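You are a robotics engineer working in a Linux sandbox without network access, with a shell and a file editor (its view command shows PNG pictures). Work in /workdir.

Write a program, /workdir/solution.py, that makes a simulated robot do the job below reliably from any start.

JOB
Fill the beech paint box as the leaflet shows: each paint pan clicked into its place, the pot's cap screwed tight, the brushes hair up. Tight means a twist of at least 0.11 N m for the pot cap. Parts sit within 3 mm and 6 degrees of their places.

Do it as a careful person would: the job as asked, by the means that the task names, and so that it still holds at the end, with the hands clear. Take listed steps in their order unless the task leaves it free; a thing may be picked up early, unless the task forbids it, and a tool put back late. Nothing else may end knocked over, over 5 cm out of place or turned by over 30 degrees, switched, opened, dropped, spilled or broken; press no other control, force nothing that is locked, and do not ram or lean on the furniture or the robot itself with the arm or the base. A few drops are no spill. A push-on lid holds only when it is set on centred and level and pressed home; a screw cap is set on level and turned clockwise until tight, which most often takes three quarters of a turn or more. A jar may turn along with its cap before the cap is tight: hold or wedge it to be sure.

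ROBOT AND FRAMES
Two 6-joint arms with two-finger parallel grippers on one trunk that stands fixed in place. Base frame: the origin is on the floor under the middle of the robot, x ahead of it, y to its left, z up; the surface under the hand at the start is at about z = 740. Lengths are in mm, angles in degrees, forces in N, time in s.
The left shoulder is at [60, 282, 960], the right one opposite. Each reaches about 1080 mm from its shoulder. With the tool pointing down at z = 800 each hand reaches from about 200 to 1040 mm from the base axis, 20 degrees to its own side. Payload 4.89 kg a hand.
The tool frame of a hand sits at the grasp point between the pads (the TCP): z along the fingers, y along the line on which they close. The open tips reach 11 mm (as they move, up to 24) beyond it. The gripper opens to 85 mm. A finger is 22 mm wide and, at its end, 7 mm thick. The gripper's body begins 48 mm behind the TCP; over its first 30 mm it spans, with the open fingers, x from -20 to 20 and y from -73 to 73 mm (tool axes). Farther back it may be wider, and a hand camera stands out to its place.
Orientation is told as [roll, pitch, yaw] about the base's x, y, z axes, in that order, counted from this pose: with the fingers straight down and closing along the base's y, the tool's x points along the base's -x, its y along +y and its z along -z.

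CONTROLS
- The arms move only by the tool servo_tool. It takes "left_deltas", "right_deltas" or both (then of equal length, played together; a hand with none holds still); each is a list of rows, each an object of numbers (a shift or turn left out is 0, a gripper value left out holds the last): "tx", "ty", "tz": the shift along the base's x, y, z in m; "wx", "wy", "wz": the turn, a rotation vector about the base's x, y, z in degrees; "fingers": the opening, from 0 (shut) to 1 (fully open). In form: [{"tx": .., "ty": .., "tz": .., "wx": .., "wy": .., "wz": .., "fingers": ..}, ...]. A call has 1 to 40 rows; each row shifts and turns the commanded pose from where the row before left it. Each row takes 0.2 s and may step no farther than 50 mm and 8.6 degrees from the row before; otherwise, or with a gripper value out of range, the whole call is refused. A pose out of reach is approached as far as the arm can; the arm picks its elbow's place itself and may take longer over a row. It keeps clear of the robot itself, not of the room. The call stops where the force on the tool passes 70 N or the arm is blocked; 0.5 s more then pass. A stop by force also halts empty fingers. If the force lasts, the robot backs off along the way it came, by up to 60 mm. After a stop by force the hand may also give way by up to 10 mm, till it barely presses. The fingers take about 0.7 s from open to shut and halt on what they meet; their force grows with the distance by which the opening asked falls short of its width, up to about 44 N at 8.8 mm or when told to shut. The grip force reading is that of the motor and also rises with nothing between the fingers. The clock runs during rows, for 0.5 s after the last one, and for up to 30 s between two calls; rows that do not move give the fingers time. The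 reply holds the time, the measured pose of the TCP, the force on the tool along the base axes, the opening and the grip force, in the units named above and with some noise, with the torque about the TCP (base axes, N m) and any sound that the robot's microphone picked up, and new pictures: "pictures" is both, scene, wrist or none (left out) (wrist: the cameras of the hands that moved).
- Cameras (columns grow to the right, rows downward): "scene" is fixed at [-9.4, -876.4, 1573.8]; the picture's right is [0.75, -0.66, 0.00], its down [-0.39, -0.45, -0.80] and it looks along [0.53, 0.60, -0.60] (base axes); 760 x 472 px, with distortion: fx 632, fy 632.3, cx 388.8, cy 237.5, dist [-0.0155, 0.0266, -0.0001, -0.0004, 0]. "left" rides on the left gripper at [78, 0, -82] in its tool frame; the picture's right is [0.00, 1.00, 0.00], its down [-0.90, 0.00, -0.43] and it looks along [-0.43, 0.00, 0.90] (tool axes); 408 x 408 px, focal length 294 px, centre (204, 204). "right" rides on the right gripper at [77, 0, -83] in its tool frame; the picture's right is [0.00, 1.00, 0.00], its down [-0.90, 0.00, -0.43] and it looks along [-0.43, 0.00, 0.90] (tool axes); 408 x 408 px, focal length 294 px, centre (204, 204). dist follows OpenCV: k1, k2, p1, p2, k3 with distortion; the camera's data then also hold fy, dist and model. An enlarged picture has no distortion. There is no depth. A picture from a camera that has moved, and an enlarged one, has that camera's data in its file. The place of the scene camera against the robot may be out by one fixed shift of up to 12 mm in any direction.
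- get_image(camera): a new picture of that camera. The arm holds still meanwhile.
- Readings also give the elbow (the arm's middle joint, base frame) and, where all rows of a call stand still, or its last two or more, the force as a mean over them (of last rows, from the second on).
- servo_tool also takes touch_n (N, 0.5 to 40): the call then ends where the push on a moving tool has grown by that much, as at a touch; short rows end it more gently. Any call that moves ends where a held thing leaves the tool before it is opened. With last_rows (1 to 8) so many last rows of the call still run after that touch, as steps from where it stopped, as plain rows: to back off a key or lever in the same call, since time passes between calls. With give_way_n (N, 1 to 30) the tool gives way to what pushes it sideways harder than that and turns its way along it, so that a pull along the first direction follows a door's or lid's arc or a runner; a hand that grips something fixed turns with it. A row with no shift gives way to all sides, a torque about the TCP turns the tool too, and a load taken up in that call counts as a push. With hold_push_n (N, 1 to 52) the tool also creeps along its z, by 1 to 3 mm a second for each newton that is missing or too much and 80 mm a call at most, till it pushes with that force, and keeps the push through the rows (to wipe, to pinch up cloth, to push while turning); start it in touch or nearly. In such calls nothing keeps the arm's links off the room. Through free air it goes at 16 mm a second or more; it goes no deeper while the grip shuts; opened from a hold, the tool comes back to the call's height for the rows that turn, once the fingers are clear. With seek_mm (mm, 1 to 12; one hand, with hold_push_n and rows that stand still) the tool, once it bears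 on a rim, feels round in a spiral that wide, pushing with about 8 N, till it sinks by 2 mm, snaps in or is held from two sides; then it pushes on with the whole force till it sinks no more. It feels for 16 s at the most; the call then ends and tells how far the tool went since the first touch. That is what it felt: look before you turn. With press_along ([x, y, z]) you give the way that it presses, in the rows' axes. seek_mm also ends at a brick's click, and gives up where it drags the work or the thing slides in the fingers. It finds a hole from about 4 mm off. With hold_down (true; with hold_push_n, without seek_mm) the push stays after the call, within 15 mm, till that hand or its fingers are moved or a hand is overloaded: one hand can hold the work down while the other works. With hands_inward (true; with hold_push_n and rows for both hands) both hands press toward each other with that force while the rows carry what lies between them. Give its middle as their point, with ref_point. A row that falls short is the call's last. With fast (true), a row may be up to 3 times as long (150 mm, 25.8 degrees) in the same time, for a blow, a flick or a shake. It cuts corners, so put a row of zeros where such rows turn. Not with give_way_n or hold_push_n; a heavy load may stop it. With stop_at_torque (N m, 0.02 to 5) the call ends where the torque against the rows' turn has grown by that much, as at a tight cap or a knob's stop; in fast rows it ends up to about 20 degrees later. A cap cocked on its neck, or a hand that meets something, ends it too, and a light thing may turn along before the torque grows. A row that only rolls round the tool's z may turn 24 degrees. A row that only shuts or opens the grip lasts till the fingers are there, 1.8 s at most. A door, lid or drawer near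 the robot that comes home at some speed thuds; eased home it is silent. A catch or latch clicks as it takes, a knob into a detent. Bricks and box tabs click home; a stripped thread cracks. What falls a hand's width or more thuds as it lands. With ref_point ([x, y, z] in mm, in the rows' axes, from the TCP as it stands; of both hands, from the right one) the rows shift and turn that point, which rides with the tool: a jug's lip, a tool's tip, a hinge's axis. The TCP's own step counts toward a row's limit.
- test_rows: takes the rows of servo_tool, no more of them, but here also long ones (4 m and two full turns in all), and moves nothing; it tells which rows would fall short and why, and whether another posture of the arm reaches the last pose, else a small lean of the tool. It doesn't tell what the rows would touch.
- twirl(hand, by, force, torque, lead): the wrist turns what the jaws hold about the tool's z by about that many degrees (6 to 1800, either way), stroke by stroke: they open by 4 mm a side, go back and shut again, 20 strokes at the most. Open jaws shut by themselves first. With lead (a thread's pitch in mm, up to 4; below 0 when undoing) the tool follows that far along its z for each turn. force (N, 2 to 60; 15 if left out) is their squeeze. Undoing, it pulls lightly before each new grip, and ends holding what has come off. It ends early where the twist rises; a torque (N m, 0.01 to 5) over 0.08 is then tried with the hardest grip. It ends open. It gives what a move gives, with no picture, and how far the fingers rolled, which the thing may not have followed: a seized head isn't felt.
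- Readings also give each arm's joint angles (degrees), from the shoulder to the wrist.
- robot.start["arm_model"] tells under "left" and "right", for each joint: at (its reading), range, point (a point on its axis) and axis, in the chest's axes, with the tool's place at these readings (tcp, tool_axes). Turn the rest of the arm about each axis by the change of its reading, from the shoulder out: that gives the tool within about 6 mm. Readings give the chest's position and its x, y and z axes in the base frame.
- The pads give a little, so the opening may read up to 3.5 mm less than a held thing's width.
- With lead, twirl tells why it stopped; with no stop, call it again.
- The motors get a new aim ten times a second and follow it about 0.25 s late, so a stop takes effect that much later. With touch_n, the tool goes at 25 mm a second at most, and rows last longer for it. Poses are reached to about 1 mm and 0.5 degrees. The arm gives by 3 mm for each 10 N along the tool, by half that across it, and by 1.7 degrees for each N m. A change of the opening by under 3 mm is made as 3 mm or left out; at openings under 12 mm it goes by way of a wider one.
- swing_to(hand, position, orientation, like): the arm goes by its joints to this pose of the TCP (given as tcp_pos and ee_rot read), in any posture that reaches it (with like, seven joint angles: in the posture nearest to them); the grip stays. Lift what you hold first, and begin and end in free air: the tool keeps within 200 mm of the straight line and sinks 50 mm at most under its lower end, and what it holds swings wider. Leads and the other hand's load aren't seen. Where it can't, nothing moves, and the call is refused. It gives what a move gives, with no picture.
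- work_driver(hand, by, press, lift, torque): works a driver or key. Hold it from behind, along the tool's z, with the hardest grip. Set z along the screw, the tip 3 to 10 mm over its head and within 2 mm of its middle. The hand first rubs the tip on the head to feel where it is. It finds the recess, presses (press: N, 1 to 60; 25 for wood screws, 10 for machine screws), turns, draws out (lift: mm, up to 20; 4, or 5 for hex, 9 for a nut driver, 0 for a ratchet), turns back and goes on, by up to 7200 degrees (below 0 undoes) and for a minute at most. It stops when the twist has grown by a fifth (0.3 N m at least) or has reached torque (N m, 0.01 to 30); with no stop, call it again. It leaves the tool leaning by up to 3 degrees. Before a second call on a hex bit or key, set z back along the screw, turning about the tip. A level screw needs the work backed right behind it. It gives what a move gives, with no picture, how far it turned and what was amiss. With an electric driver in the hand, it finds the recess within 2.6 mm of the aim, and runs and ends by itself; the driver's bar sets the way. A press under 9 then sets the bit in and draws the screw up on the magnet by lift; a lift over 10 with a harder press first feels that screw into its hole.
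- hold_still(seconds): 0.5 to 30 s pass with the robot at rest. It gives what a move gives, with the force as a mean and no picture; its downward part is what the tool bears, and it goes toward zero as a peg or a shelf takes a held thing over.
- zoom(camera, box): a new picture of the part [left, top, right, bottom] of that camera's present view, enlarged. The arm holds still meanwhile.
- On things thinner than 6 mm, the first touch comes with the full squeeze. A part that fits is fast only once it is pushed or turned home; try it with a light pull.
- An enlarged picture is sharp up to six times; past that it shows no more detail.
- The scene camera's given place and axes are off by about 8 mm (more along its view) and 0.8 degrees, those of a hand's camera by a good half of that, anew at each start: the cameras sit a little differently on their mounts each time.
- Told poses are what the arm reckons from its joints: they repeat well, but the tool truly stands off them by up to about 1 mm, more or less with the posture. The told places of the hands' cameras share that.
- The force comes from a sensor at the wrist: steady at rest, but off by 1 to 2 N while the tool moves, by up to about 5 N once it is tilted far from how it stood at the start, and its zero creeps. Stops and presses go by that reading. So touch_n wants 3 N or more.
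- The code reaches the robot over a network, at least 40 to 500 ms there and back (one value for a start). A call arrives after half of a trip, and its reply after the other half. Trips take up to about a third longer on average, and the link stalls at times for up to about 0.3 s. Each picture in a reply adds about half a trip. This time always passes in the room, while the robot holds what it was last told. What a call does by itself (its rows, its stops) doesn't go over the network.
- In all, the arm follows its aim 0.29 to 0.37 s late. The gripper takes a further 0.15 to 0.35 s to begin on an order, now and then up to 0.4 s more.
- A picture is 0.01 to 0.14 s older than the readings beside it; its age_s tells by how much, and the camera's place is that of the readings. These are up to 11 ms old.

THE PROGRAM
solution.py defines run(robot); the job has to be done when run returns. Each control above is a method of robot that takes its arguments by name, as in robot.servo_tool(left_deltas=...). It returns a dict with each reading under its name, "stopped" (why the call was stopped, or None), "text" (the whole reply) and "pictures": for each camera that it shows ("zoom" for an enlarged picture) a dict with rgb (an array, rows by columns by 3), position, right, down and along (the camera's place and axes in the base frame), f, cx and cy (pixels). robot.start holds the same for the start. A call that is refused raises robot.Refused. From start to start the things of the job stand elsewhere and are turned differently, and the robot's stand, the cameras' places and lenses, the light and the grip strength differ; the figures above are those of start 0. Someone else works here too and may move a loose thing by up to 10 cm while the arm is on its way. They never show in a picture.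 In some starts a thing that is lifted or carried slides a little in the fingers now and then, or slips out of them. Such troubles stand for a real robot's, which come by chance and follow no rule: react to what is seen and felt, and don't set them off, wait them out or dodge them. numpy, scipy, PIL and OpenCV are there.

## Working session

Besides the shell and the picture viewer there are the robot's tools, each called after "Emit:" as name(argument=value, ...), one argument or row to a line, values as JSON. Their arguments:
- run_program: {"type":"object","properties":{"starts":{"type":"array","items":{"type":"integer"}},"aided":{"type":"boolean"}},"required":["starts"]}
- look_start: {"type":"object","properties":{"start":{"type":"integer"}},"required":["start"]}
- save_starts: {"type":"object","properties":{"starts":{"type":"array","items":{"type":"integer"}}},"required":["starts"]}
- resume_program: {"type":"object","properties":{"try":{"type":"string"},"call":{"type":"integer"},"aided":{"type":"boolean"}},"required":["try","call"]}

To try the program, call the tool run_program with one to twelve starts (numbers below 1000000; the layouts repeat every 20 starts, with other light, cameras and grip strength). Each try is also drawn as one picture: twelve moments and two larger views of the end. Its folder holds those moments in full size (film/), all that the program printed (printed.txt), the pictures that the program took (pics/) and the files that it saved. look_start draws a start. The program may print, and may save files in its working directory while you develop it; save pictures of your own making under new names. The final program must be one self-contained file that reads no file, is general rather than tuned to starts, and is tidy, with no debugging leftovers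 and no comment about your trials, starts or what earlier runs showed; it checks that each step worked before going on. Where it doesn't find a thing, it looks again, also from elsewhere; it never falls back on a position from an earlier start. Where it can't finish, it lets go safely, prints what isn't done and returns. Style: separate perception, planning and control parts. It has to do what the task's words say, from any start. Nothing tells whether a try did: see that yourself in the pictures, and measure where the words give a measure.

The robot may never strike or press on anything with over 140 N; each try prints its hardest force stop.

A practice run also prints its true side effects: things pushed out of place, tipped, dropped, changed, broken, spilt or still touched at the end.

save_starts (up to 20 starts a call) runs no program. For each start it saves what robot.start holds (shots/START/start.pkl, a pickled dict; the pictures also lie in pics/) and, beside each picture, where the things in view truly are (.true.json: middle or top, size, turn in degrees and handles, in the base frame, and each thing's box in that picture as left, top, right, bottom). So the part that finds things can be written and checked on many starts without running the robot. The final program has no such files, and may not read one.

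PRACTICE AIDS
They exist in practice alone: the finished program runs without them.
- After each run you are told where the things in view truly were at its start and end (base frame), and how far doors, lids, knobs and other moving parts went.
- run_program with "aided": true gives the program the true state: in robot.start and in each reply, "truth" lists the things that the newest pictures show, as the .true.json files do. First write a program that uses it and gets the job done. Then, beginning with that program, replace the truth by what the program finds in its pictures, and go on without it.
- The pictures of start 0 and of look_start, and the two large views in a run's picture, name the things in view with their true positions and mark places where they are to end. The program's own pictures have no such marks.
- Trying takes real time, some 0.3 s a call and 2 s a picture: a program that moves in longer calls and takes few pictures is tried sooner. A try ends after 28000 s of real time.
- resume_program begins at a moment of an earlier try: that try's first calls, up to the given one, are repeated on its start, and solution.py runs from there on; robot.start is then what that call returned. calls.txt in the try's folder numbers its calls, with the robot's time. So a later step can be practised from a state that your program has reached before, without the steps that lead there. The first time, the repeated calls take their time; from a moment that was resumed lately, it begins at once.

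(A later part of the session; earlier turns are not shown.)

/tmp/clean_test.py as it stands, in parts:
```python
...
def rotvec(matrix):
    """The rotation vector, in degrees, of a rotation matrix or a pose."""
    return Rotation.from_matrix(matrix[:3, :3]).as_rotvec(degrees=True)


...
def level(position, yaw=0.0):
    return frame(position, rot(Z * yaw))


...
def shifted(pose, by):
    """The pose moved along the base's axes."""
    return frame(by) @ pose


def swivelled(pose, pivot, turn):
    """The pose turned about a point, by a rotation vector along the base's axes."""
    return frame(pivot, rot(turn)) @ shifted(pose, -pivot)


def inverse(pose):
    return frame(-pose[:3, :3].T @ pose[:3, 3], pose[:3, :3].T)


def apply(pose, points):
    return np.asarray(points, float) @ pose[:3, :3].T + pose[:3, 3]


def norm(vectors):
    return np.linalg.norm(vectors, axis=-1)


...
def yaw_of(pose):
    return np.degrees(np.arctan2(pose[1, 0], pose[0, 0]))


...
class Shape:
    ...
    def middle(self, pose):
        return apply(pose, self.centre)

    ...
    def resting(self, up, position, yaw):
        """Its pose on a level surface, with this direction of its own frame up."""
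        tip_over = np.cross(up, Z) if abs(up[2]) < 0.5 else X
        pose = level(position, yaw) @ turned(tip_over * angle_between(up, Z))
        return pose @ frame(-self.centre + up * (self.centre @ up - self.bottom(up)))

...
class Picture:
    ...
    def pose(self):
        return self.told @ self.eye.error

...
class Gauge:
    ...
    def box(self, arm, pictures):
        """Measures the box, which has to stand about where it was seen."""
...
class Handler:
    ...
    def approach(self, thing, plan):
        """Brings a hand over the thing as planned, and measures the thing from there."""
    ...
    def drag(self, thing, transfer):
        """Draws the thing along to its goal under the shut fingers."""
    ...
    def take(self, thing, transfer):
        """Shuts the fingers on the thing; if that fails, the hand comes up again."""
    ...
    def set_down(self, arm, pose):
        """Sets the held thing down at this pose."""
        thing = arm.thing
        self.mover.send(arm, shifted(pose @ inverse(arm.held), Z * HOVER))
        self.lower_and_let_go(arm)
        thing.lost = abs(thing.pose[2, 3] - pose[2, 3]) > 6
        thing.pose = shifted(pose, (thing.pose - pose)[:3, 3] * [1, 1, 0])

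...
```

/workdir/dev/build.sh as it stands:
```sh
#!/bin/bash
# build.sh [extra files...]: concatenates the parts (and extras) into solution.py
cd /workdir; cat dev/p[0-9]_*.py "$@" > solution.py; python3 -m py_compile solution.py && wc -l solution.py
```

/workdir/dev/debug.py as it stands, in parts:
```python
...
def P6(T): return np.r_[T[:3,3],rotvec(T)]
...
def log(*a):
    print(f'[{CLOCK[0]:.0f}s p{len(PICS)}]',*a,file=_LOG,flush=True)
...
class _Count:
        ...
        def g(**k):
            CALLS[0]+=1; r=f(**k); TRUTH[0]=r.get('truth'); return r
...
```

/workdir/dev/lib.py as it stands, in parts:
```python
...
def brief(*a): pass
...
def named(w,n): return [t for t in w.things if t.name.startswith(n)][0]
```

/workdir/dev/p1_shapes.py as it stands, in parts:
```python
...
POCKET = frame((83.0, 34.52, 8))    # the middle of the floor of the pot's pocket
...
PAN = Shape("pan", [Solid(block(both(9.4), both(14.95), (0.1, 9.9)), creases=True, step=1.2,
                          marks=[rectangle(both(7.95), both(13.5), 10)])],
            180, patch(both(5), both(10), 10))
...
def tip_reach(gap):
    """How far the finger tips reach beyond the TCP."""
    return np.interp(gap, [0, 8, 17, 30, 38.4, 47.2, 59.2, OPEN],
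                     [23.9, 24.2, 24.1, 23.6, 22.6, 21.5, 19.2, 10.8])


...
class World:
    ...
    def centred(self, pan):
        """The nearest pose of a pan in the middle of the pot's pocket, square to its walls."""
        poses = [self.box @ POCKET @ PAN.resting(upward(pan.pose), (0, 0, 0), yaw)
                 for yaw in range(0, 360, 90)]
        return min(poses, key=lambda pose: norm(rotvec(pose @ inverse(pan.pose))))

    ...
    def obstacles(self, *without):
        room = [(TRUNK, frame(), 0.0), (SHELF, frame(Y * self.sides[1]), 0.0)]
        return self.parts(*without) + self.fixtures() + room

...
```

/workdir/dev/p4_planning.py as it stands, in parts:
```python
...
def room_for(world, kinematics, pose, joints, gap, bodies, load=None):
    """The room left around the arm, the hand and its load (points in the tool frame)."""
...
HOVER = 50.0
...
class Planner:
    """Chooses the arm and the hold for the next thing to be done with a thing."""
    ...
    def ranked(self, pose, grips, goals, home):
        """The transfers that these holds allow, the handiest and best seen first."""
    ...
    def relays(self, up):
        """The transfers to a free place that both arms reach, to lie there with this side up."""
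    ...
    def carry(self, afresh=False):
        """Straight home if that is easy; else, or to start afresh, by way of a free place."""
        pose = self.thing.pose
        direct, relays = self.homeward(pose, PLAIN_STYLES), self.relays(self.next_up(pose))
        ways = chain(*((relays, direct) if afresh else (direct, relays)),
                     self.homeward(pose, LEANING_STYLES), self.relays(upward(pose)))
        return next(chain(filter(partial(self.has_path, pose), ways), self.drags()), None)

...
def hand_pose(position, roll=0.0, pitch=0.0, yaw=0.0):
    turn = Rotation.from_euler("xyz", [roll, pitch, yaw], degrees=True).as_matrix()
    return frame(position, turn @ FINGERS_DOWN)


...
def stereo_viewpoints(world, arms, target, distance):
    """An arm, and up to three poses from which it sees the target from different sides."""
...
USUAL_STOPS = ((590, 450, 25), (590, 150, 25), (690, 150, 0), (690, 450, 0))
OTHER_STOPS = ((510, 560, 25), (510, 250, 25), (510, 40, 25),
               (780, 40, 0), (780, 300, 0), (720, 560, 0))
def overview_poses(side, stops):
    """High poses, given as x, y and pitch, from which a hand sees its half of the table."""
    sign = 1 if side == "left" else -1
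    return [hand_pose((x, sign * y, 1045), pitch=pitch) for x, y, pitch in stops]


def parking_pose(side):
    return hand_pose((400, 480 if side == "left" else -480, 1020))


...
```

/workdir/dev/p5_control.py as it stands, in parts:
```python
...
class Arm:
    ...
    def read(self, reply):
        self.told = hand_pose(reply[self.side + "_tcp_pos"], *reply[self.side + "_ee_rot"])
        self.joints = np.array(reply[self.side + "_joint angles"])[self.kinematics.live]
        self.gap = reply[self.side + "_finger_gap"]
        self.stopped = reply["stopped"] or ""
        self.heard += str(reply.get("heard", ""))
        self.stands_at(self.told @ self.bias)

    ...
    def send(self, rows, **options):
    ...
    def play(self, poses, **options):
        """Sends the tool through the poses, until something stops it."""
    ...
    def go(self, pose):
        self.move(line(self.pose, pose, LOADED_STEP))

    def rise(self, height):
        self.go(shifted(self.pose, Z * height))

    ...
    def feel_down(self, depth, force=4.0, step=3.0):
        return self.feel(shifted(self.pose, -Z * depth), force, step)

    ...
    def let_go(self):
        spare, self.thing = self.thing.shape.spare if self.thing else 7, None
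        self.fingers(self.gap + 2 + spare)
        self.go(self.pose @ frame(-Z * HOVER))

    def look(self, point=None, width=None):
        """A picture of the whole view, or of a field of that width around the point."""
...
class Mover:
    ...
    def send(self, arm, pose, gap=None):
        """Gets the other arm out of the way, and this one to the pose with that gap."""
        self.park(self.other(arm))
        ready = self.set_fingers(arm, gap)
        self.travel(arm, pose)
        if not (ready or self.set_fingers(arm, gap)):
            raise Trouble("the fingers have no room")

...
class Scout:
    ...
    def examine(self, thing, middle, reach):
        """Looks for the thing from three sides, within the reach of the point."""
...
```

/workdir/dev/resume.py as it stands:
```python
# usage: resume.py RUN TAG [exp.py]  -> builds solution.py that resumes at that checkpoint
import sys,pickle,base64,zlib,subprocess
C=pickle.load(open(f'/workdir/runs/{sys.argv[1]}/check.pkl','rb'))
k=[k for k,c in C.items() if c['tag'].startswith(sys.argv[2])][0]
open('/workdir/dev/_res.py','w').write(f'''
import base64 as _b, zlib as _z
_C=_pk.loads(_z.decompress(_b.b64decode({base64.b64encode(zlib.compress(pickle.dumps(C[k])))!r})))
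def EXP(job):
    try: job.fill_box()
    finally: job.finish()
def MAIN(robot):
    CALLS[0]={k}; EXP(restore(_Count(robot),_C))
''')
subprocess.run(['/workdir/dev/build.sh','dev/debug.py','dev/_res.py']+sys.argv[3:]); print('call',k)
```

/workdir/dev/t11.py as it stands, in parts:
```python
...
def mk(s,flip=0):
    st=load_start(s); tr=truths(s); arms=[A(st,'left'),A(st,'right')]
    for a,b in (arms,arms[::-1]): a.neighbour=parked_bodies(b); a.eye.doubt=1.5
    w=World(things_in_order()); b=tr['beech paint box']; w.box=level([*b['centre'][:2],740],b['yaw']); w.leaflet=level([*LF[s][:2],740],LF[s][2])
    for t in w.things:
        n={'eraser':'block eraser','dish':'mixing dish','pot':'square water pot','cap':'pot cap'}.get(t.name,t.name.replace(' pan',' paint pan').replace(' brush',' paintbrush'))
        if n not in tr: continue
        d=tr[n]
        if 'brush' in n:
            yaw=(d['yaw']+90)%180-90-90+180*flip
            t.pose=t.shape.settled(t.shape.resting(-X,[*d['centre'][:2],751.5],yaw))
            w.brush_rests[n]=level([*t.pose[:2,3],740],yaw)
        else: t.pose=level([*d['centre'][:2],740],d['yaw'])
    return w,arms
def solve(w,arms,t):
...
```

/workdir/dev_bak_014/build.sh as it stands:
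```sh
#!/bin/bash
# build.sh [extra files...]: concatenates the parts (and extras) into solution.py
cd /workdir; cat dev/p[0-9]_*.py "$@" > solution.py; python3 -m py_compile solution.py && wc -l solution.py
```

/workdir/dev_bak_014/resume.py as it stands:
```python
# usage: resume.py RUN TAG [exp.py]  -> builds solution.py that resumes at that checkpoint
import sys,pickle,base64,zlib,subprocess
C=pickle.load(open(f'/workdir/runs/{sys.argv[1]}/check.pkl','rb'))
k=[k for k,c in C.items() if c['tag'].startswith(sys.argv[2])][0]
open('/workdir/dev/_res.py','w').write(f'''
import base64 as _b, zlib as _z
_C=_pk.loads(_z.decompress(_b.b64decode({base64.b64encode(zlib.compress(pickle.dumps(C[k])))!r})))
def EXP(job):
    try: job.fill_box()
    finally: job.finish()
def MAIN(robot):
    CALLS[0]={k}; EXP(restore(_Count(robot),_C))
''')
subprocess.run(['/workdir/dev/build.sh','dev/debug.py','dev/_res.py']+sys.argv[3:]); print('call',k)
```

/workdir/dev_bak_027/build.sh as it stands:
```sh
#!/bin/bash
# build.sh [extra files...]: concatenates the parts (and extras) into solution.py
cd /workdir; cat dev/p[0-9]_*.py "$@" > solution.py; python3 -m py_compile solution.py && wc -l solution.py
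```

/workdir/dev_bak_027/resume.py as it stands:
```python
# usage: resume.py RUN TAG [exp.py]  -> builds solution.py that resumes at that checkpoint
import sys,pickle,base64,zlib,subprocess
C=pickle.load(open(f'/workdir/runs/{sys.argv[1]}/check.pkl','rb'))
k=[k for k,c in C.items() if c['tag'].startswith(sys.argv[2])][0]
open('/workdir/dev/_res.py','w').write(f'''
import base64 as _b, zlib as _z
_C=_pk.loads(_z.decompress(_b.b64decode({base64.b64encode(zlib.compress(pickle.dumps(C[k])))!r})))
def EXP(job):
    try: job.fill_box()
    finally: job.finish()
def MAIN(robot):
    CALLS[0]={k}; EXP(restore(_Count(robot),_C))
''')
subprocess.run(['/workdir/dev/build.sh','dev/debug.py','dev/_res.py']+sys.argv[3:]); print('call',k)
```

```bash
cd /workdir; sed -i 's/w=World(things_in_order()); b=tr/w=World(things_in_order()); w.sides=pickle.load(open("dev\/sides.pkl","rb"))[s]; b=tr/' dev/t11.py
cat > dev/t84.py <<'EOF'
src=open('dev/t11.py').read().split("if __name__")[0]; exec(src)
for s in (13,0,9):
    w,arms=mk(s); a=arms[0]; shelf=w.obstacles()[-1:]
    print(s,w.sides,'stops',[round(room_for(w,a.kinematics,p,a.kinematics.solve(p),85,shelf)) for p in overview_poses('left',USUAL_STOPS+OTHER_STOPS)+[parking_pose('left')]])
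    t=w.things[0]
    for x in (380,550,720,880):
        out=[]
        for d in (15,50):
            for yaw in (0,45,90):
                t.pose=level((x,w.sides[1]-d,740),yaw); m=Planner(w,arms,t).carry(); out.append(m and (m.home,round(m.width)))
        t.pose=level((x,w.sides[1]-15,740),0)
        print('  ',x,out,'views',len(stereo_viewpoints(w,arms,PAN.middle(t.pose),280)[1]),flush=True)
EOF
timeout 500 python3 dev/t84.py
```

```text
13 (-656, 508) stops [30, 30, 30, 30, -39, 30, 30, 30, 30, -47, 30]
   380 [(True, 30), (True, 30), (True, 30), (True, 30), (True, 30), (True, 30)] views 3
   550 [(True, 30), (True, 30), (True, 30), (True, 30), (True, 30), (True, 30)] views 3
   720 [(True, 30), (True, 30), (True, 30), (True, 30), (True, 30), (True, 30)] views 3
   880 [(True, 30), (True, 30), (True, 30), (True, 30), (True, 30), (True, 30)] views 3
0 (-608, 568) stops [30, 30, 30, 30, 21, 30, 30, 30, 30, 13, 30]
   380 [(True, 30), (True, 30), (True, 30), (True, 30), (True, 30), (True, 30)] views 3
   550 [(True, 30), (True, 30), (True, 30), (True, 30), (True, 30), (True, 30)] views 3
   720 [(True, 30), (True, 30), (True, 30), (True, 30), (True, 30), (True, 30)] views 3
   880 [(True, 30), (True, 30), (True, 30), (True, 30), (True, 30), (True, 30)] views 3
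9 (-460, 728) stops [30, 30, 30, 30, 30, 30, 30, 30, 30, 30, 30]
   380 [(True, 30), (True, 30), (True, 30), (True, 30), (True, 30), (True, 30)] views 3
   550 [(True, 30), (True, 30), (True, 30), (True, 30), (True, 30), (True, 30)] views 3
   720 [(True, 30), (True, 30), (True, 30), (True, 30), (True, 30), (True, 30)] views 3
   880 [(True, 30), (True, 30), (True, 30), (True, 30), (True, 30), (True, 30)] views 3
```

```bash
cd /workdir; cat > dev/exp9.py <<'EOF'

def EXP(job):
    w,h=job.world,job.handler; pan=named(w,'blue'); pan.pose=w.box@POCKET@PAN.resting(-Z,(0,0,0),0); pan.lost=True
    job.scout.examine(pan,PAN.middle(pan.pose),20)
    for push,step,dx,dy,turn in [(3,1,0,0,0),(3,1,4,0,0),(3,1,-4,0,0),(6,1,0,0,0),(6,1,4,0,0),(6,1,-4,0,10),(6,1,0,0,0),(10,1,4,0,0),(10,1,-4,0,10),(10,1,0,0,0),(1.5,1,4,0,0),(1.5,1,0,0,0)]:
        try:
            tr=h.approach(pan,Planner.centring); arm=tr.arm; h.gauge.box(arm,[arm.look()])
            c=w.centred(pan); log('OFF',P6(inverse(c)@pan.pose),'next',push,step,dx,dy,turn)
            goal=c@level((dx,dy,0),turn); middle=PAN.middle(pan.pose)
            way=(PAN.middle(goal)-middle)*[1,1,0]; tn=rotvec(goal@inverse(pan.pose))*Z
            arm.go(shifted(pan.pose@tr.hold,Z*(HOVER-10)))
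            arm.feel_down(HOVER-10+15-3,step=5); brief(arm,'near')
            arm.feel_down(6,force=3,step=0.5); brief(arm,'touch')
            end=shifted(swivelled(arm.pose,middle,tn),way); n=int(max(norm(way)/step,abs(tn[2])/2))+1
            path=[shifted(swivelled(arm.pose,middle,tn*u),way*u) for u in np.arange(1,n+1)/n]
            arm.play([arm.pose]*4+path+[end]*2,hold_push_n=push); brief(arm,'dragged')
            arm.rise(HOVER); pan.pose=goal
        except Trouble as t:
            log('TROUBLE',t); arm.rise(30); job.scout.examine(pan,PAN.middle(pan.pose),20)
EOF
python3 dev/resume.py 028_start60 blue dev/exp9.py
```

```text
2673 solution.py
call 246
```

Emit:
resume_program(
  try="028_start60",
  call=262,
  aided=true,
)

```text
start 60: the program ran to its end; ended at 557 s after 118 calls; force stops 4, the hardest at 144 N; side effects: none; picture: runs/029_start60/film.png
truly, at the start (base frame, mm): beech paint box middle [682.0, 7.0, 763.0], turned 101.0 degrees; red paintbrush middle [752.0, -280.0, 756.0], turned -176.0 degrees; green paintbrush middle [801.0, -273.0, 756.0], turned 8.0 degrees; mixing dish middle [656.0, -218.0, 748.0], turned -136.0 degrees; square water pot middle [884.0, -345.0, 762.0], turned 105.0 degrees; block eraser middle [572.0, -172.0, 748.0], turned 151.0 degrees; yellow paint pan middle [846.0, 403.0, 745.0], turned 40.0 degrees; orange paint pan middle [778.0, 237.0, 745.0], turned 154.0 degrees; red paint pan middle [849.0, 102.0, 745.0], turned 100.0 degrees; pink paint pan middle [561.0, 240.0, 745.0], turned 120.0 degrees; purple paint pan middle [717.0, 228.0, 745.0], turned -91.0 degrees; blue paint pan middle [778.0, 305.0, 745.0], turned -109.0 degrees; teal paint pan middle [563.0, 421.0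, 745.0], turned -152.0 degrees; green paint pan middle [922.0, 288.0, 745.0], turned 117.0 degrees; beige paint pan middle [639.0, 231.0, 745.0], turned 33.0 degrees; brown paint pan middle [816.0, -19.0, 745.0], turned -4.0 degrees
truly, at the end (base frame, mm): 
VmHWM: 254248 kB cpu 16.635822111 clock 556.5 pics 35
```

```bash
cd /workdir; grep -v "judge" runs/029_start60/log.txt | grep -E "OFF|near|touch|dragged|TROUBLE|missed" | cut -c1-220
```

```text
[402s p5] OFF [-1.36 -3.44 -1.77  0.37  0.06 -0.38] next 3 1 0 0 0
[406s p5] near [630.7, 79.6, 787.2] [0.0, 0.2, 11.2] F [0.2, 0.0, 0.0] M [0.0, 0.03, -0.01] gap 0.0 23.3 |  
[409s p5] touch [630.8, 79.5, 781.8] [0.0, 0.2, 11.2] F [0.2, -0.4, 0.2] M [0.04, 0.02, -0.01] gap 0.0 23.3 | stopped in row 12 (left hand): the force on the tool changed by as muc 
[412s p5] dragged [633.8, 81.1, 781.7] [0.0, 0.1, 10.7] F [-0.3, -0.4, 3.0] M [0.02, 0.04, -0.01] gap 0.0 23.2 |  
[414s p7] OFF [-0.25 -1.79 -0.71  0.28 -0.01  0.01] next 3 1 4 0 0
[418s p7] near [632.8, 80.9, 786.0] [0.0, 0.2, 10.7] F [0.2, -0.4, 0.2] M [0.04, 0.03, 0.0] gap 0.0 23.7 |  
[421s p7] touch [632.8, 80.9, 781.9] [0.0, 0.2, 10.7] F [0.1, -0.3, 0.4] M [0.05, 0.01, 0.0] gap 0.0 23.5 | stopped in row 11 (left hand): the force on the tool changed by as muc 
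[423s p7] dragged [632.1, 81.6, 782.1] [0.0, 0.2, 10.7] F [-0.2, -0.4, 0.4] M [0.04, -0.02, -0.02] gap 0.0 23.4 | stopped in row 7 (left hand): the force on the tool passed its limit a 
[425s p9] OFF [ 6.38  1.3  -0.31  0.31  0.08  0.99] next 3 1 -4 0 0
[429s p9] near [634.1, 87.3, 784.9] [0.0, 0.2, 9.7] F [0.1, 0.1, 0.0] M [-0.01, 0.03, 0.0] gap 0.0 23.3 |  
[432s p9] touch [634.1, 87.5, 781.8] [0.0, 0.2, 9.7] F [0.1, -0.3, 0.3] M [0.02, 0.02, 0.0] gap 0.0 23.0 | stopped in row 9 (left hand): the force on the tool changed by as much 
[436s p9] dragged [635.3, 78.1, 781.7] [0.1, 0.1, 10.7] F [0.3, 0.7, 3.3] M [0.01, 0.07, -0.02] gap 0.0 24.0 |  
[439s p12] OFF [ 4.06  1.81 -0.6   0.27 -0.02  1.  ] next 6 1 0 0 0
[443s p12] near [634.9, 85.6, 785.9] [0.0, 0.1, 9.7] F [0.2, 0.1, 0.2] M [-0.01, 0.03, 0.0] gap 0.0 23.9 |  
[446s p12] touch [634.6, 85.7, 781.8] [0.1, 0.1, 9.7] F [-0.1, -0.3, -0.3] M [0.03, -0.01, -0.01] gap 0.0 23.7 | stopped in row 12 (left hand): the force on the tool changed by as muc 
[448s p12] dragged [635.0, 84.7, 781.8] [0.0, 0.2, 9.7] F [0.1, -0.1, 3.0] M [-0.05, -0.04, -0.02] gap 0.0 23.0 | stopped in row 7 (left hand): the force on the tool passed its limit a 
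[451s p15] OFF [ 2.09  2.91 -0.78  0.29 -0.01 -0.82] next 6 1 4 0 0
[455s p15] near [635.8, 83.5, 786.1] [0.0, 0.1, 11.6] F [0.0, -0.1, 0.0] M [0.01, 0.02, 0.01] gap 0.0 23.0 |  
[458s p15] touch [635.6, 83.6, 781.8] [0.0, 0.1, 11.6] F [-0.4, 0.1, 1.5] M [0.01, -0.04, -0.02] gap 0.0 23.5 | stopped in row 11 (left hand): the force on the tool changed by as muc 
[461s p15] dragged [632.5, 84.6, 781.7] [-0.1, 0.0, 10.7] F [0.0, -0.2, 6.9] M [0.03, -0.01, 0.02] gap 0.0 23.1 |  
[464s p18] OFF [ 1.27  2.24 -1.5   0.25 -0.02  0.06] next 6 1 -4 0 10
[468s p18] near [635.8, 82.7, 786.9] [-0.1, 0.0, 10.7] F [-0.5, -0.3, 0.2] M [0.04, -0.04, 0.0] gap 0.0 23.1 |  
[471s p18] touch [635.4, 82.4, 783.6] [-0.2, 0.0, 10.7] F [0.7, -0.2, 1.8] M [0.0, 0.07, 0.0] gap 0.0 23.4 | stopped in row 12 (left hand): the force on the tool changed by as muc 
[472s p18] dragged [635.4, 82.8, 782.2] [-0.1, 0.0, 10.7] F [0.5, -0.3, 0.8] M [0.06, 0.04, -0.01] gap 0.0 23.7 | stopped in row 2 (left hand): the force on the tool passed its limit a 
[476s p21] OFF [ 0.47  2.24 -0.95  0.32  0.02 -0.17] next 6 1 0 0 0
[480s p21] near [636.1, 81.9, 785.9] [0.4, 0.0, 10.7] F [0.2, -0.4, 0.2] M [0.06, 0.03, 0.0] gap 0.0 23.2 |  
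[483s p21] touch [636.3, 81.7, 781.7] [0.4, 0.0, 10.7] F [0.2, 0.1, 0.3] M [-0.01, 0.03, -0.01] gap 0.0 23.5 | stopped in row 11 (left hand): the force on the tool changed by as muc 
[485s p21] dragged [635.2, 81.6, 781.8] [0.4, -0.1, 10.7] F [0.9, 1.4, 6.7] M [-0.01, 0.1, -0.02] gap 0.0 22.0 |  
[487s p23] OFF [ 0.31  2.23 -0.32  0.32 -0.04 -0.02] next 10 1 4 0 0
[492s p23] near [636.3, 81.5, 785.6] [-0.1, 0.5, 10.7] F [0.3, -0.1, 0.0] M [0.03, 0.04, 0.0] gap 0.0 23.3 |  
[494s p23] touch [636.7, 81.7, 781.9] [-0.1, 0.5, 10.7] F [0.1, -0.1, 0.0] M [0.01, 0.0, 0.01] gap 0.0 23.3 | stopped in row 9 (left hand): the force on the tool changed by as much 
[497s p23] dragged [633.9, 84.5, 781.7] [-0.2, 0.2, 10.7] F [-0.1, -0.5, 10.9] M [0.02, -0.02, -0.03] gap 0.0 23.0 |  
[500s p26] OFF [ 6.96  2.34 -0.69  0.27  0.01 -2.54] next 10 1 -4 0 10
[504s p26] near [634.7, 88.7, 785.6] [0.2, 0.0, 13.3] F [0.1, 0.0, -0.1] M [-0.01, 0.01, 0.0] gap 0.0 23.5 |  
[507s p26] touch [634.7, 88.7, 781.8] [0.2, 0.0, 13.3] F [0.1, -0.1, 0.3] M [0.0, 0.0, 0.0] gap 0.0 23.2 | stopped in row 12 (left hand): the force on the tool changed by as muc 
[509s p26] dragged [634.9, 88.4, 781.9] [0.1, 0.1, 13.2] F [-0.6, 0.0, 0.0] M [-0.01, -0.07, -0.01] gap 0.0 23.9 | stopped in row 6 (left hand): the force on the tool passed its limit a 
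[511s p27] TROUBLE it is not where it was
[533s p32] OFF [ 5.93  2.32 -1.46  0.25 -0.   -2.36] next 1.5 1 4 0 0
[537s p32] near [635.1, 87.5, 786.5] [-0.2, 0.0, 13.2] F [0.3, -0.3, 0.0] M [0.02, 0.03, -0.01] gap 0.0 26.4 |  
[540s p32] touch [634.9, 87.3, 781.7] [-0.2, 0.0, 13.2] F [0.0, 0.2, 0.4] M [-0.05, -0.01, -0.01] gap 0.0 27.2 | stopped in row 11 (left hand): the force on the tool changed by as muc 
[542s p32] dragged [633.3, 84.9, 781.7] [-0.2, 0.0, 10.5] F [0.2, 0.5, 2.7] M [-0.01, 0.06, -0.01] gap 0.0 23.0 |  
[546s p35] OFF [ 5.46  2.39 -1.41  0.27 -0.01 -1.98] next 1.5 1 0 0 0
[550s p35] near [635.3, 87.7, 785.8] [-0.2, 0.2, 12.8] F [0.1, -0.2, 0.5] M [0.05, 0.0, -0.01] gap 0.0 26.4 |  
[552s p35] touch [635.0, 87.6, 781.8] [-0.2, 0.1, 12.8] F [0.1, -0.3, -0.1] M [0.05, 0.02, -0.01] gap 0.0 27.3 | stopped in row 11 (left hand): the force on the tool changed by as muc 
[555s p35] dragged [635.0, 82.0, 781.8] [-0.1, 0.2, 11.2] F [0.1, 0.7, 2.8] M [-0.03, 0.0, -0.01] gap 0.0 26.9 |  
```

```bash
cd /workdir; grep -h -E "passed its limit|\] met" runs/028_start61/log.txt | cut -c1-200; cat > dev/exp9.py <<'EOF'

def EXP(job):
    w,h=job.world,job.handler; pan=named(w,'teal')
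    def flip(up):
        tr=h.approach(pan,lambda p:next(p.relays(up))); arm=h.take(pan,tr); arm.rise(HOVER); h.set_down(arm,tr.goal)
    def drags(tag):
        for k in range(8):
            try:
                tr=h.approach(pan,lambda p:next(iter(p.ranked(pan.pose,[(inverse(pan.pose)@hand_pose(PAN.middle(pan.pose)+Z*(tip_reach(0)+11),yaw=yaw_of(pan.pose)+y+(k%4>1)*35),0) for y in (90,270)],[pan.pose],False))))
                before=pan.pose; way=Y*20*(-1)**k
                h.drag(pan,replace(tr,goal=shifted(pan.pose,way))); job.scout.examine(pan,PAN.middle(pan.pose)-way/2,20)
                log('MOVED',tag,way[:2],(PAN.middle(pan.pose)-PAN.middle(before))[:2])
            except Trouble as t:
                log('TROUBLE',t); tr.arm.rise(30); job.scout.examine(pan,PAN.middle(pan.pose),20)
    flip(Z); drags('upright'); flip(X); flip(-Z); drags('overturned')
EOF
python3 dev/resume.py 028_start60 blue dev/exp9.py
```

```text
[957s p215] missed [697.9, 645.4, 949.4] [1.1, 31.9, 66.9] F [2.0, -5.7, 1.5] M [0.03, 0.2, 0.09] gap 84.7 0.1 | stopped in row 11 (left hand): the force on the tool passed its limit  
[1208s p273] missed [922.2, 765.8, 930.5] [15.3, 2.5, -104.5] F [3.1, -2.1, 0.3] M [0.05, 0.23, 0.12] gap 79.9 1.0 | stopped in row 7 (left hand): the force on the tool passed its limit a 
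[1565s p341] met [726.5, -157.8, 780.6] [0.1, 27.9, -2.0] F [-0.2, 1.2, 3.6] M [-0.13, -0.23, 0.09] gap 20.7 0.1 | stopped in row 8 (right hand): the force on the tool changed by as muc 
[1619s p354] drag to [712.4, -157.0, 781.7] [-0.1, 0.0, -1.7] F [0.2, 0.0, 2.6] M [-0.01, 0.06, 0.0] gap 0.0 28.3 | stopped in row 1 (right hand): the force on the tool passed its limit  
[1819s p432] drag from [712.8, -153.8, 781.5] [-0.4, 0.0, -0.7] F [-1.3, 0.8, 3.6] M [0.05, 0.17, 0.02] gap 0.0 27.6 | stopped in row 13 (right hand): the force on the tool passed its limit 
2669 solution.py
call 246
```

Emit:
resume_program(
  try="028_start60",
  call=246,
  aided=true,
)

```text
start 60: the program ran to its end; ended at 816 s after 260 calls; force stops 0; side effects: none; picture: runs/030_start60/film.png
truly, at the start (base frame, mm): beech paint box middle [682.0, 7.0, 763.0], turned 101.0 degrees; red paintbrush middle [752.0, -280.0, 756.0], turned -176.0 degrees; green paintbrush middle [801.0, -273.0, 756.0], turned 8.0 degrees; mixing dish middle [656.0, -218.0, 748.0], turned -136.0 degrees; square water pot middle [884.0, -345.0, 762.0], turned 105.0 degrees; block eraser middle [572.0, -172.0, 748.0], turned 151.0 degrees; yellow paint pan middle [846.0, 403.0, 745.0], turned 40.0 degrees; orange paint pan middle [778.0, 237.0, 745.0], turned 154.0 degrees; red paint pan middle [849.0, 102.0, 745.0], turned 100.0 degrees; pink paint pan middle [561.0, 240.0, 745.0], turned 120.0 degrees; purple paint pan middle [717.0, 228.0, 745.0], turned -91.0 degrees; blue paint pan middle [778.0, 305.0, 745.0], turned -109.0 degrees; teal paint pan middle [563.0, 421.0, 745.0], turned -152.0 degrees; green paint pan middle [922.0, 288.0, 745.0], turned 117.0 degrees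; beige paint pan middle [639.0, 231.0, 745.0], turned 33.0 degrees; brown paint pan middle [816.0, -19.0, 745.0], turned -4.0 degrees
truly, at the end (base frame, mm): beech paint box middle [682.0, 7.0, 763.0], turned 101.0 degrees; red paintbrush middle [752.0, -280.0, 756.0], turned -176.0 degrees; green paintbrush middle [801.0, -273.0, 756.0], turned 8.0 degrees; mixing dish middle [656.0, -218.0, 748.0], turned -136.0 degrees; square water pot middle [884.0, -345.0, 762.0], turned 105.0 degrees; block eraser middle [572.0, -172.0, 748.0], turned 151.0 degrees; yellow paint pan middle [691.0, -94.0, 766.0], turned -79.0 degrees; orange paint pan middle [778.0, 237.0, 745.0], turned 154.0 degrees; red paint pan middle [849.0, 102.0, 745.0], turned 100.0 degrees; pink paint pan middle [561.0, 240.0, 745.0], turned 120.0 degrees; purple paint pan middle [717.0, 228.0, 745.0], turned -91.0 degrees; blue paint pan middle [778.0, 305.0, 745.0], turned -109.0 degrees; teal paint pan middle [528.0, 9.0, 745.0], turned 30.0 degrees; green paint pan middle [922.0, 288.0, 745.0], turned 117.0 degrees; beige paint pan middle [639.0, 231.0, 745.0], turned 33.0 degrees; brown paint pan middle [816.0, -19.0, 745.0], turned -4.0 degrees
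VmHWM: 259608 kB cpu 80.60082304 clock 815.7 pics 70
```

```bash
cd /workdir; grep -v "judge" runs/030_start60/log.txt | grep -E "MOVED|drag|TROUBLE|missed" | cut -c1-200; cat runs/030_start60/printed.txt | tail -5
```

```text
[395s p3] drag from [528.7, 1.3, 773.6] [0.0, -0.1, -90.0] F [-0.3, -0.2, 1.7] M [0.01, 0.0, -0.01] gap 0.0 23.1 | stopped in row 11 (left hand): the force on the tool changed by as muc 
[397s p3] drag to [528.3, 20.7, 773.5] [-0.1, -0.1, -90.0] F [-0.2, -1.5, 3.2] M [0.03, -0.03, 0.0] gap 0.0 22.9 |  
[408s p6] MOVED upright [ 0. 20.] [ 0.03 20.25]
[420s p7] drag from [528.0, 21.3, 773.6] [0.0, -0.3, -90.1] F [0.4, -0.3, 0.6] M [0.03, 0.05, 0.0] gap 0.0 23.3 | stopped in row 11 (left hand): the force on the tool changed by as muc 
[422s p7] drag to [528.5, 1.8, 773.6] [0.1, -0.2, -90.1] F [0.1, 0.9, 2.9] M [0.07, 0.01, -0.01] gap 0.0 23.7 |  
[432s p10] MOVED upright [ -0. -20.] [  0.98 -17.7 ]
[443s p11] drag from [530.4, 2.4, 773.7] [-0.1, 0.1, -55.3] F [-0.1, 0.1, 1.3] M [-0.03, 0.01, -0.01] gap 0.0 22.8 | stopped in row 11 (left hand): the force on the tool changed by as muc 
[445s p11] drag to [529.9, 21.8, 773.4] [-0.2, 0.0, -55.4] F [-0.3, -2.2, 5.1] M [0.01, 0.01, -0.01] gap 0.0 23.0 |  
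[455s p14] MOVED upright [ 0. 20.] [-0.25 20.12]
[467s p15] drag from [528.9, 22.2, 773.6] [-0.1, -0.3, -54.9] F [0.2, -0.5, 1.1] M [0.04, -0.01, 0.0] gap 0.0 23.2 | stopped in row 11 (left hand): the force on the tool changed by as muc 
[469s p15] drag to [529.3, 2.0, 773.7] [-0.1, -0.1, -55.0] F [0.1, 1.0, 3.3] M [0.02, 0.01, -0.03] gap 0.0 23.8 |  
[478s p18] MOVED upright [ -0. -20.] [  0.   -18.72]
[491s p19] drag from [528.6, 3.8, 773.8] [-0.2, 0.0, -89.8] F [0.2, -0.5, 1.2] M [0.05, 0.04, -0.01] gap 0.0 23.6 | stopped in row 11 (left hand): the force on the tool changed by as muc 
[492s p19] drag to [528.7, 23.5, 773.4] [-0.2, -0.1, -89.8] F [-0.4, -1.4, 3.1] M [0.02, -0.01, -0.04] gap 0.0 23.2 |  
[505s p22] MOVED upright [ 0. 20.] [ 0.2  18.98]
[517s p23] drag from [528.4, 22.7, 773.7] [-0.1, 0.1, -89.9] F [0.2, -0.3, 0.6] M [-0.02, -0.01, 0.0] gap 0.0 23.4 | stopped in row 11 (left hand): the force on the tool changed by as muc 
[519s p23] drag to [528.9, 2.0, 773.6] [0.0, 0.1, -89.9] F [0.0, 1.8, 5.2] M [0.03, 0.01, -0.02] gap 0.0 22.7 |  
[530s p26] MOVED upright [ -0. -20.] [  0.92 -19.79]
[542s p27] drag from [529.6, 1.2, 773.8] [-0.1, -0.1, -55.3] F [0.5, -0.4, 0.7] M [0.04, 0.05, -0.01] gap 0.0 22.9 | stopped in row 11 (left hand): the force on the tool changed by as muc 
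[543s p27] drag to [529.3, 20.5, 773.7] [-0.1, -0.2, -55.3] F [-0.2, -2.3, 5.2] M [0.04, -0.01, -0.01] gap 0.0 23.2 |  
[553s p30] MOVED upright [ 0. 20.] [-0.85 19.42]
[566s p31] drag from [528.7, 20.6, 773.7] [-0.3, -0.2, -55.3] F [0.4, -0.2, 1.1] M [0.01, 0.07, 0.0] gap 0.0 22.8 | stopped in row 11 (left hand): the force on the tool changed by as muc 
[568s p31] drag to [528.8, 0.5, 773.6] [-0.2, -0.1, -55.3] F [0.1, 1.3, 3.2] M [0.03, 0.05, -0.02] gap 0.0 23.0 |  
[577s p34] MOVED upright [ -0. -20.] [  0.3 -19. ]
[635s p39] drag from [529.9, 0.1, 773.7] [0.0, -0.2, -60.4] F [0.0, -0.1, 1.3] M [0.01, -0.06, 0.0] gap 0.0 22.8 | stopped in row 11 (left hand): the force on the tool changed by as muc 
[637s p39] drag to [528.9, 20.0, 773.8] [-0.1, -0.2, -60.4] F [0.1, -1.1, 2.8] M [0.0, 0.03, -0.01] gap 0.0 23.1 |  
[646s p42] MOVED overturned [ 0. 20.] [-1.05 20.78]
[659s p43] drag from [528.9, 19.9, 773.8] [-0.1, 0.2, -60.0] F [0.4, -0.4, 0.6] M [0.05, 0.04, 0.0] gap 0.0 23.0 | stopped in row 11 (left hand): the force on the tool changed by as muc 
[661s p43] drag to [529.0, 0.4, 773.7] [-0.1, 0.3, -60.0] F [0.3, 1.4, 2.9] M [-0.01, 0.02, 0.01] gap 0.0 23.0 |  
[671s p46] MOVED overturned [ -0. -20.] [ -0.71 -15.93]
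[685s p47] drag from [528.8, 3.3, 773.6] [0.1, -0.2, -25.7] F [0.2, -0.2, 1.0] M [0.01, 0.01, -0.02] gap 0.0 23.2 | stopped in row 11 (left hand): the force on the tool changed by as muc 
[686s p47] drag to [528.5, 23.1, 773.8] [0.0, -0.2, -25.6] F [0.0, -1.5, 3.0] M [0.05, 0.08, 0.01] gap 0.0 22.4 |  
[696s p50] MOVED overturned [ 0. 20.] [-0.7 20.4]
[709s p51] drag from [528.0, 24.0, 773.9] [0.0, 0.2, -25.3] F [0.0, -0.5, 0.3] M [0.07, -0.02, 0.0] gap 0.0 23.3 | stopped in row 11 (left hand): the force on the tool changed by as muc 
[710s p51] drag to [528.1, 4.0, 773.9] [-0.3, -0.1, -25.3] F [-0.5, 1.8, 4.9] M [0.09, 0.04, -0.03] gap 0.0 23.0 |  
[720s p54] MOVED overturned [ -0. -20.] [  0.44 -18.5 ]
[733s p55] drag from [527.9, 4.7, 773.7] [-0.1, 0.2, -60.4] F [-0.2, -0.3, 1.5] M [0.04, 0.02, -0.01] gap 0.0 22.1 | stopped in row 11 (left hand): the force on the tool changed by as muc 
[734s p55] drag to [527.5, 24.3, 773.7] [-0.2, 0.1, -60.4] F [0.6, -1.6, 3.0] M [0.03, 0.0, -0.02] gap 0.0 23.0 |  
[744s p58] MOVED overturned [ 0. 20.] [-0.62 20.22]
[756s p59] drag from [526.9, 24.3, 773.6] [-0.1, 0.0, -60.3] F [-0.2, -0.5, 1.7] M [0.05, 0.02, 0.01] gap 0.0 23.0 | stopped in row 11 (left hand): the force on the tool changed by as muc 
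[758s p59] drag to [526.9, 4.9, 773.4] [0.0, 0.0, -60.3] F [0.4, 1.8, 5.0] M [0.06, 0.02, -0.01] gap 0.0 22.6 |  
[767s p62] MOVED overturned [ -0. -20.] [ -0.49 -18.1 ]
[782s p63] drag from [526.8, 6.3, 773.7] [-0.2, -0.1, -25.6] F [0.3, -0.3, 0.6] M [0.02, 0.02, -0.01] gap 0.0 23.8 | stopped in row 11 (left hand): the force on the tool changed by as muc 
[783s p63] drag to [526.9, 26.3, 773.6] [-0.3, -0.1, -25.6] F [-0.3, -0.9, 2.8] M [0.0, 0.04, 0.0] gap 0.0 22.4 |  
[792s p66] MOVED overturned [ 0. 20.] [ 0.37 20.37]
[804s p67] drag from [527.7, 26.5, 773.7] [-0.5, 0.1, -25.1] F [0.2, -0.2, 1.1] M [0.0, 0.01, 0.0] gap 0.0 26.4 | stopped in row 11 (left hand): the force on the tool changed by as muc 
[806s p67] drag to [527.3, 6.5, 773.6] [-0.4, 0.1, -25.1] F [0.6, 1.1, 2.9] M [0.0, 0.04, -0.03] gap 0.0 25.8 |  
[816s p70] MOVED overturned [ -0. -20.] [ -0.46 -18.11]
VmHWM: 259608 kB cpu 80.60082304 clock 815.7 pics 70
```

```bash
cd /workdir; cat > dev/exp9.py <<'EOF'

def EXP(job):
    w,h=job.world,job.handler; pan=named(w,'teal')
    tr=h.approach(pan,Planner.carry); arm=h.take(pan,tr); arm.rise(HOVER)
    goal=min([w.box@POCKET@level((4,1,14),y) for y in (0,180)],key=lambda g:norm(rotvec(g@inverse(tr.goal))))
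    h.mover.send(arm,shifted(goal@inverse(arm.held),Z*HOVER)); h.gauge.box(arm,[arm.look()]); arm.go(goal@inverse(arm.held)); arm.let_go()
    job.scout.examine(pan,apply(w.box@POCKET,5*Z),20)
    for dx,turn in [(0,0),(4,0),(0,0),(-5,0),(0,0),(0,20),(0,0),(6,0),(0,0),(-3,-10),(0,0),(0,0)]:
        try:
            tr=h.approach(pan,Planner.centring); arm=tr.arm; h.gauge.box(arm,[arm.look()])
            c=w.centred(pan); log('OFF',P6(inverse(c)@pan.pose),'next',dx,turn)
            h.drag(pan,replace(tr,goal=c@level((dx,0,0),turn)))
        except Trouble as t:
            log('TROUBLE',t); arm.rise(30); job.scout.examine(pan,PAN.middle(pan.pose),20)
EOF
python3 dev/resume.py 028_start60 blue dev/exp9.py
```

```text
2668 solution.py
call 246
```

Emit:
resume_program(
  try="028_start60",
  call=246,
  aided=true,
)

```text
start 60: the program ran to its end; ended at 499 s after 113 calls; force stops 3, the hardest at 70 N; side effects: none; picture: runs/031_start60/film.png
truly, at the start (base frame, mm): beech paint box middle [682.0, 7.0, 763.0], turned 101.0 degrees; red paintbrush middle [752.0, -280.0, 756.0], turned -176.0 degrees; green paintbrush middle [801.0, -273.0, 756.0], turned 8.0 degrees; mixing dish middle [656.0, -218.0, 748.0], turned -136.0 degrees; square water pot middle [884.0, -345.0, 762.0], turned 105.0 degrees; block eraser middle [572.0, -172.0, 748.0], turned 151.0 degrees; yellow paint pan middle [846.0, 403.0, 745.0], turned 40.0 degrees; orange paint pan middle [778.0, 237.0, 745.0], turned 154.0 degrees; red paint pan middle [849.0, 102.0, 745.0], turned 100.0 degrees; pink paint pan middle [561.0, 240.0, 745.0], turned 120.0 degrees; purple paint pan middle [717.0, 228.0, 745.0], turned -91.0 degrees; blue paint pan middle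 [778.0, 305.0, 745.0], turned -109.0 degrees; teal paint pan middle [563.0, 421.0, 745.0], turned -152.0 degrees; green paint pan middle [922.0, 288.0, 745.0], turned 117.0 degrees; beige paint pan middle [639.0, 231.0, 745.0], turned 33.0 degrees; brown paint pan middle [816.0, -19.0, 745.0], turned -4.0 degrees
truly, at the end (base frame, mm): beech paint box middle [682.0, 7.0, 763.0], turned 101.0 degrees; red paintbrush middle [752.0, -280.0, 756.0], turned -176.0 degrees; green paintbrush middle [801.0, -273.0, 756.0], turned 8.0 degrees; mixing dish middle [656.0, -218.0, 748.0], turned -136.0 degrees; square water pot middle [884.0, -345.0, 762.0], turned 105.0 degrees; block eraser middle [572.0, -172.0, 748.0], turned 151.0 degrees; yellow paint pan middle [691.0, -94.0, 766.0], turned -79.0 degrees; orange paint pan middle [778.0, 237.0, 745.0], turned 154.0 degrees; red paint pan middle [849.0, 102.0, 745.0], turned 100.0 degrees; pink paint pan middle [561.0, 240.0, 745.0], turned 120.0 degrees; purple paint pan middle [717.0, 228.0, 745.0], turned -91.0 degrees; blue paint pan middle [778.0, 305.0, 745.0], turned -109.0 degrees; teal paint pan middle [634.0, 83.0, 753.0], turned 99.0 degrees; green paint pan middle [922.0, 288.0, 745.0], turned 117.0 degrees; beige paint pan middle [639.0, 231.0, 745.0], turned 33.0 degrees; brown paint pan middle [816.0, -19.0, 745.0], turned -4.0 degrees
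VmHWM: 206872 kB cpu 7.923885995 clock 498.6 pics 34
```

```bash
cd /workdir; grep -v "judge" runs/031_start60/log.txt | grep -E "OFF|true|drag|TROUBLE|missed" | cut -c1-200; cat runs/031_start60/printed.txt | tail -5
```

```text
[394s p6]    true [632.0, 88.0, 753.0] tilt 0 in box [90. 34. 13.] 
[405s p8] OFF [ 5.67  0.36  1.56  0.43 -0.   -3.9 ] next 0 0
[409s p8] drag from [632.5, 86.6, 781.9] [0.0, 0.0, 6.8] F [-0.1, -0.4, 0.9] M [0.03, 0.03, -0.03] gap 0.0 23.3 | stopped in row 13 (left hand): the force on the tool changed by as muc 
[410s p8] drag to [634.1, 81.5, 781.7] [0.0, 0.0, 10.5] F [0.2, 0.6, 2.8] M [0.01, 0.06, 0.01] gap 0.0 25.6 |  
[413s p11] OFF [ 6.04 -0.25  0.59  0.    0.03 -2.69] next 4 0
[418s p11] drag from [632.6, 87.4, 781.9] [0.0, 0.0, 8.3] F [0.0, -0.2, 0.3] M [0.02, 0.0, -0.01] gap 0.0 24.9 | stopped in row 13 (left hand): the force on the tool passed its limit  
[419s p11] drag to [632.8, 86.2, 781.6] [0.0, 0.0, 10.8] F [0.5, -0.4, 1.9] M [0.07, 0.08, -0.02] gap 0.0 22.7 |  
[421s p13] OFF [ 4.99 -0.88  0.28 -0.    0.01 -1.66] next 0 0
[425s p13] drag from [633.1, 86.6, 781.9] [0.0, 0.1, 9.1] F [-18.9, 5.2, 49.6] M [0.24, -0.22, 0.02] gap 0.0 23.0 | stopped in row 13 (left hand): the force on the tool changed by as muc 
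[426s p13] drag to [633.5, 81.7, 781.8] [0.0, 0.0, 10.8] F [0.4, 1.0, 2.7] M [-0.03, 0.03, 0.0] gap 0.0 22.7 |  
[429s p16] OFF [ 2.84 -1.16  0.46 -0.04 -0.01 -1.47] next -5 0
[434s p16] drag from [633.7, 84.3, 781.6] [0.0, 0.1, 9.3] F [-0.2, -0.7, 0.3] M [0.1, -0.01, -0.01] gap 0.0 25.6 | stopped in row 13 (left hand): the force on the tool passed its limit  
[435s p16] drag to [634.6, 76.1, 781.7] [0.1, 0.0, 10.8] F [-0.8, 0.5, 5.8] M [-0.04, 0.06, -0.01] gap 0.0 25.5 |  
[438s p19] OFF [ 3.72 -1.78  0.45 -0.05 -0.03 -1.12] next 0 0
[442s p19] drag from [634.4, 84.9, 781.6] [0.0, 0.0, 9.3] F [0.3, 0.0, 0.7] M [-0.03, 0.03, 0.0] gap 0.0 23.7 | stopped in row 13 (left hand): the force on the tool changed by as muc 
[444s p19] drag to [633.3, 81.4, 781.7] [0.0, 0.0, 10.3] F [0.2, 1.0, 3.5] M [0.01, 0.06, -0.02] gap 0.0 23.0 |  
[447s p22] OFF [ 2.96 -1.53  0.46  0.05  0.   -0.81] next 0 20
[451s p22] drag from [635.3, 84.3, 781.7] [0.0, 0.0, 9.9] F [-5.3, 1.0, 14.2] M [0.08, -0.05, 0.01] gap 0.0 22.8 | stopped in row 13 (left hand): the force on the tool passed its limit  
[452s p22] drag to [634.2, 81.4, 781.8] [0.1, 0.0, 30.6] F [-0.9, 0.5, 6.0] M [0.03, 0.09, -0.03] gap 0.0 23.2 |  
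[454s p24] OFF [ 1.67 -1.11 -0.18 -0.19  0.18 10.37] next 0 0
[459s p24] drag from [635.0, 83.3, 781.7] [0.1, 0.1, 21.3] F [0.0, -0.2, 0.7] M [0.02, 0.01, -0.02] gap 0.0 25.9 | stopped in row 13 (left hand): the force on the tool changed by as muc 
[460s p24] drag to [633.5, 81.7, 782.0] [0.0, 0.0, 10.7] F [0.3, 0.3, 0.3] M [-0.03, 0.05, -0.02] gap 0.0 25.6 |  
[462s p26] OFF [ 1.44 -1.46  0.3   0.01 -0.19  1.16] next 6 0
[467s p26] drag from [634.7, 82.4, 781.6] [0.0, 0.0, 11.7] F [-0.4, -0.2, 1.4] M [-0.03, -0.01, 0.01] gap 0.0 24.4 | stopped in row 13 (left hand): the force on the tool changed by as muc 
[468s p26] drag to [631.6, 86.9, 781.6] [-0.1, 0.0, 10.8] F [-0.6, -0.3, 6.4] M [0.01, 0.04, 0.01] gap 0.0 23.5 |  
[470s p28] OFF [ 3.68 -1.02  0.55  0.27  0.05  0.64] next 0 0
[474s p28] drag from [634.3, 84.8, 781.6] [0.0, 0.0, 11.3] F [0.4, -0.2, 0.2] M [0.02, 0.06, -0.02] gap 0.0 25.0 | stopped in row 13 (left hand): the force on the tool changed by as muc 
[475s p28] drag to [633.8, 81.4, 781.6] [0.0, 0.0, 10.8] F [-0.6, 1.5, 3.9] M [-0.01, 0.03, -0.03] gap 0.0 22.7 |  
[477s p30] OFF [ 2.   -1.01  0.12 -0.24 -0.08  0.53] next -3 -10
[482s p30] drag from [633.9, 83.5, 782.0] [0.0, 0.1, 11.3] F [0.2, -0.4, 0.5] M [0.05, 0.03, -0.02] gap 0.0 25.7 | stopped in row 14 (left hand): the force on the tool changed by as muc 
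[483s p30] drag to [633.7, 78.3, 781.6] [0.0, 0.0, 0.4] F [0.3, 0.0, 2.9] M [0.01, 0.02, 0.0] gap 0.0 24.7 |  
[485s p32] OFF [-0.51 -1.41  0.37  0.09  0.06 -3.22] next 0 0
[489s p32] drag from [635.5, 80.4, 781.7] [0.0, 0.1, 7.1] F [0.0, -0.3, 0.0] M [0.04, 0.0, -0.02] gap 0.0 24.7 | stopped in row 14 (left hand): the force on the tool changed by as muc 
[490s p32] drag to [633.4, 80.8, 781.7] [0.0, 0.1, 10.5] F [-0.8, 0.0, 3.2] M [0.01, -0.01, -0.04] gap 0.0 22.7 |  
[492s p34] OFF [ 0.09 -1.14  0.4   0.04 -0.01 -2.45] next 0 0
[497s p34] drag from [635.1, 82.0, 781.9] [-0.1, -0.1, 8.4] F [0.2, -0.1, 0.0] M [0.02, 0.02, -0.02] gap 0.0 25.4 | stopped in row 13 (left hand): the force on the tool changed by as muc 
[498s p34] drag to [633.7, 81.8, 781.9] [0.0, -0.1, 10.5] F [-0.3, 0.1, 2.5] M [0.02, 0.09, -0.03] gap 0.0 23.0 |  
VmHWM: 206872 kB cpu 7.923885995 clock 498.6 pics 34
```

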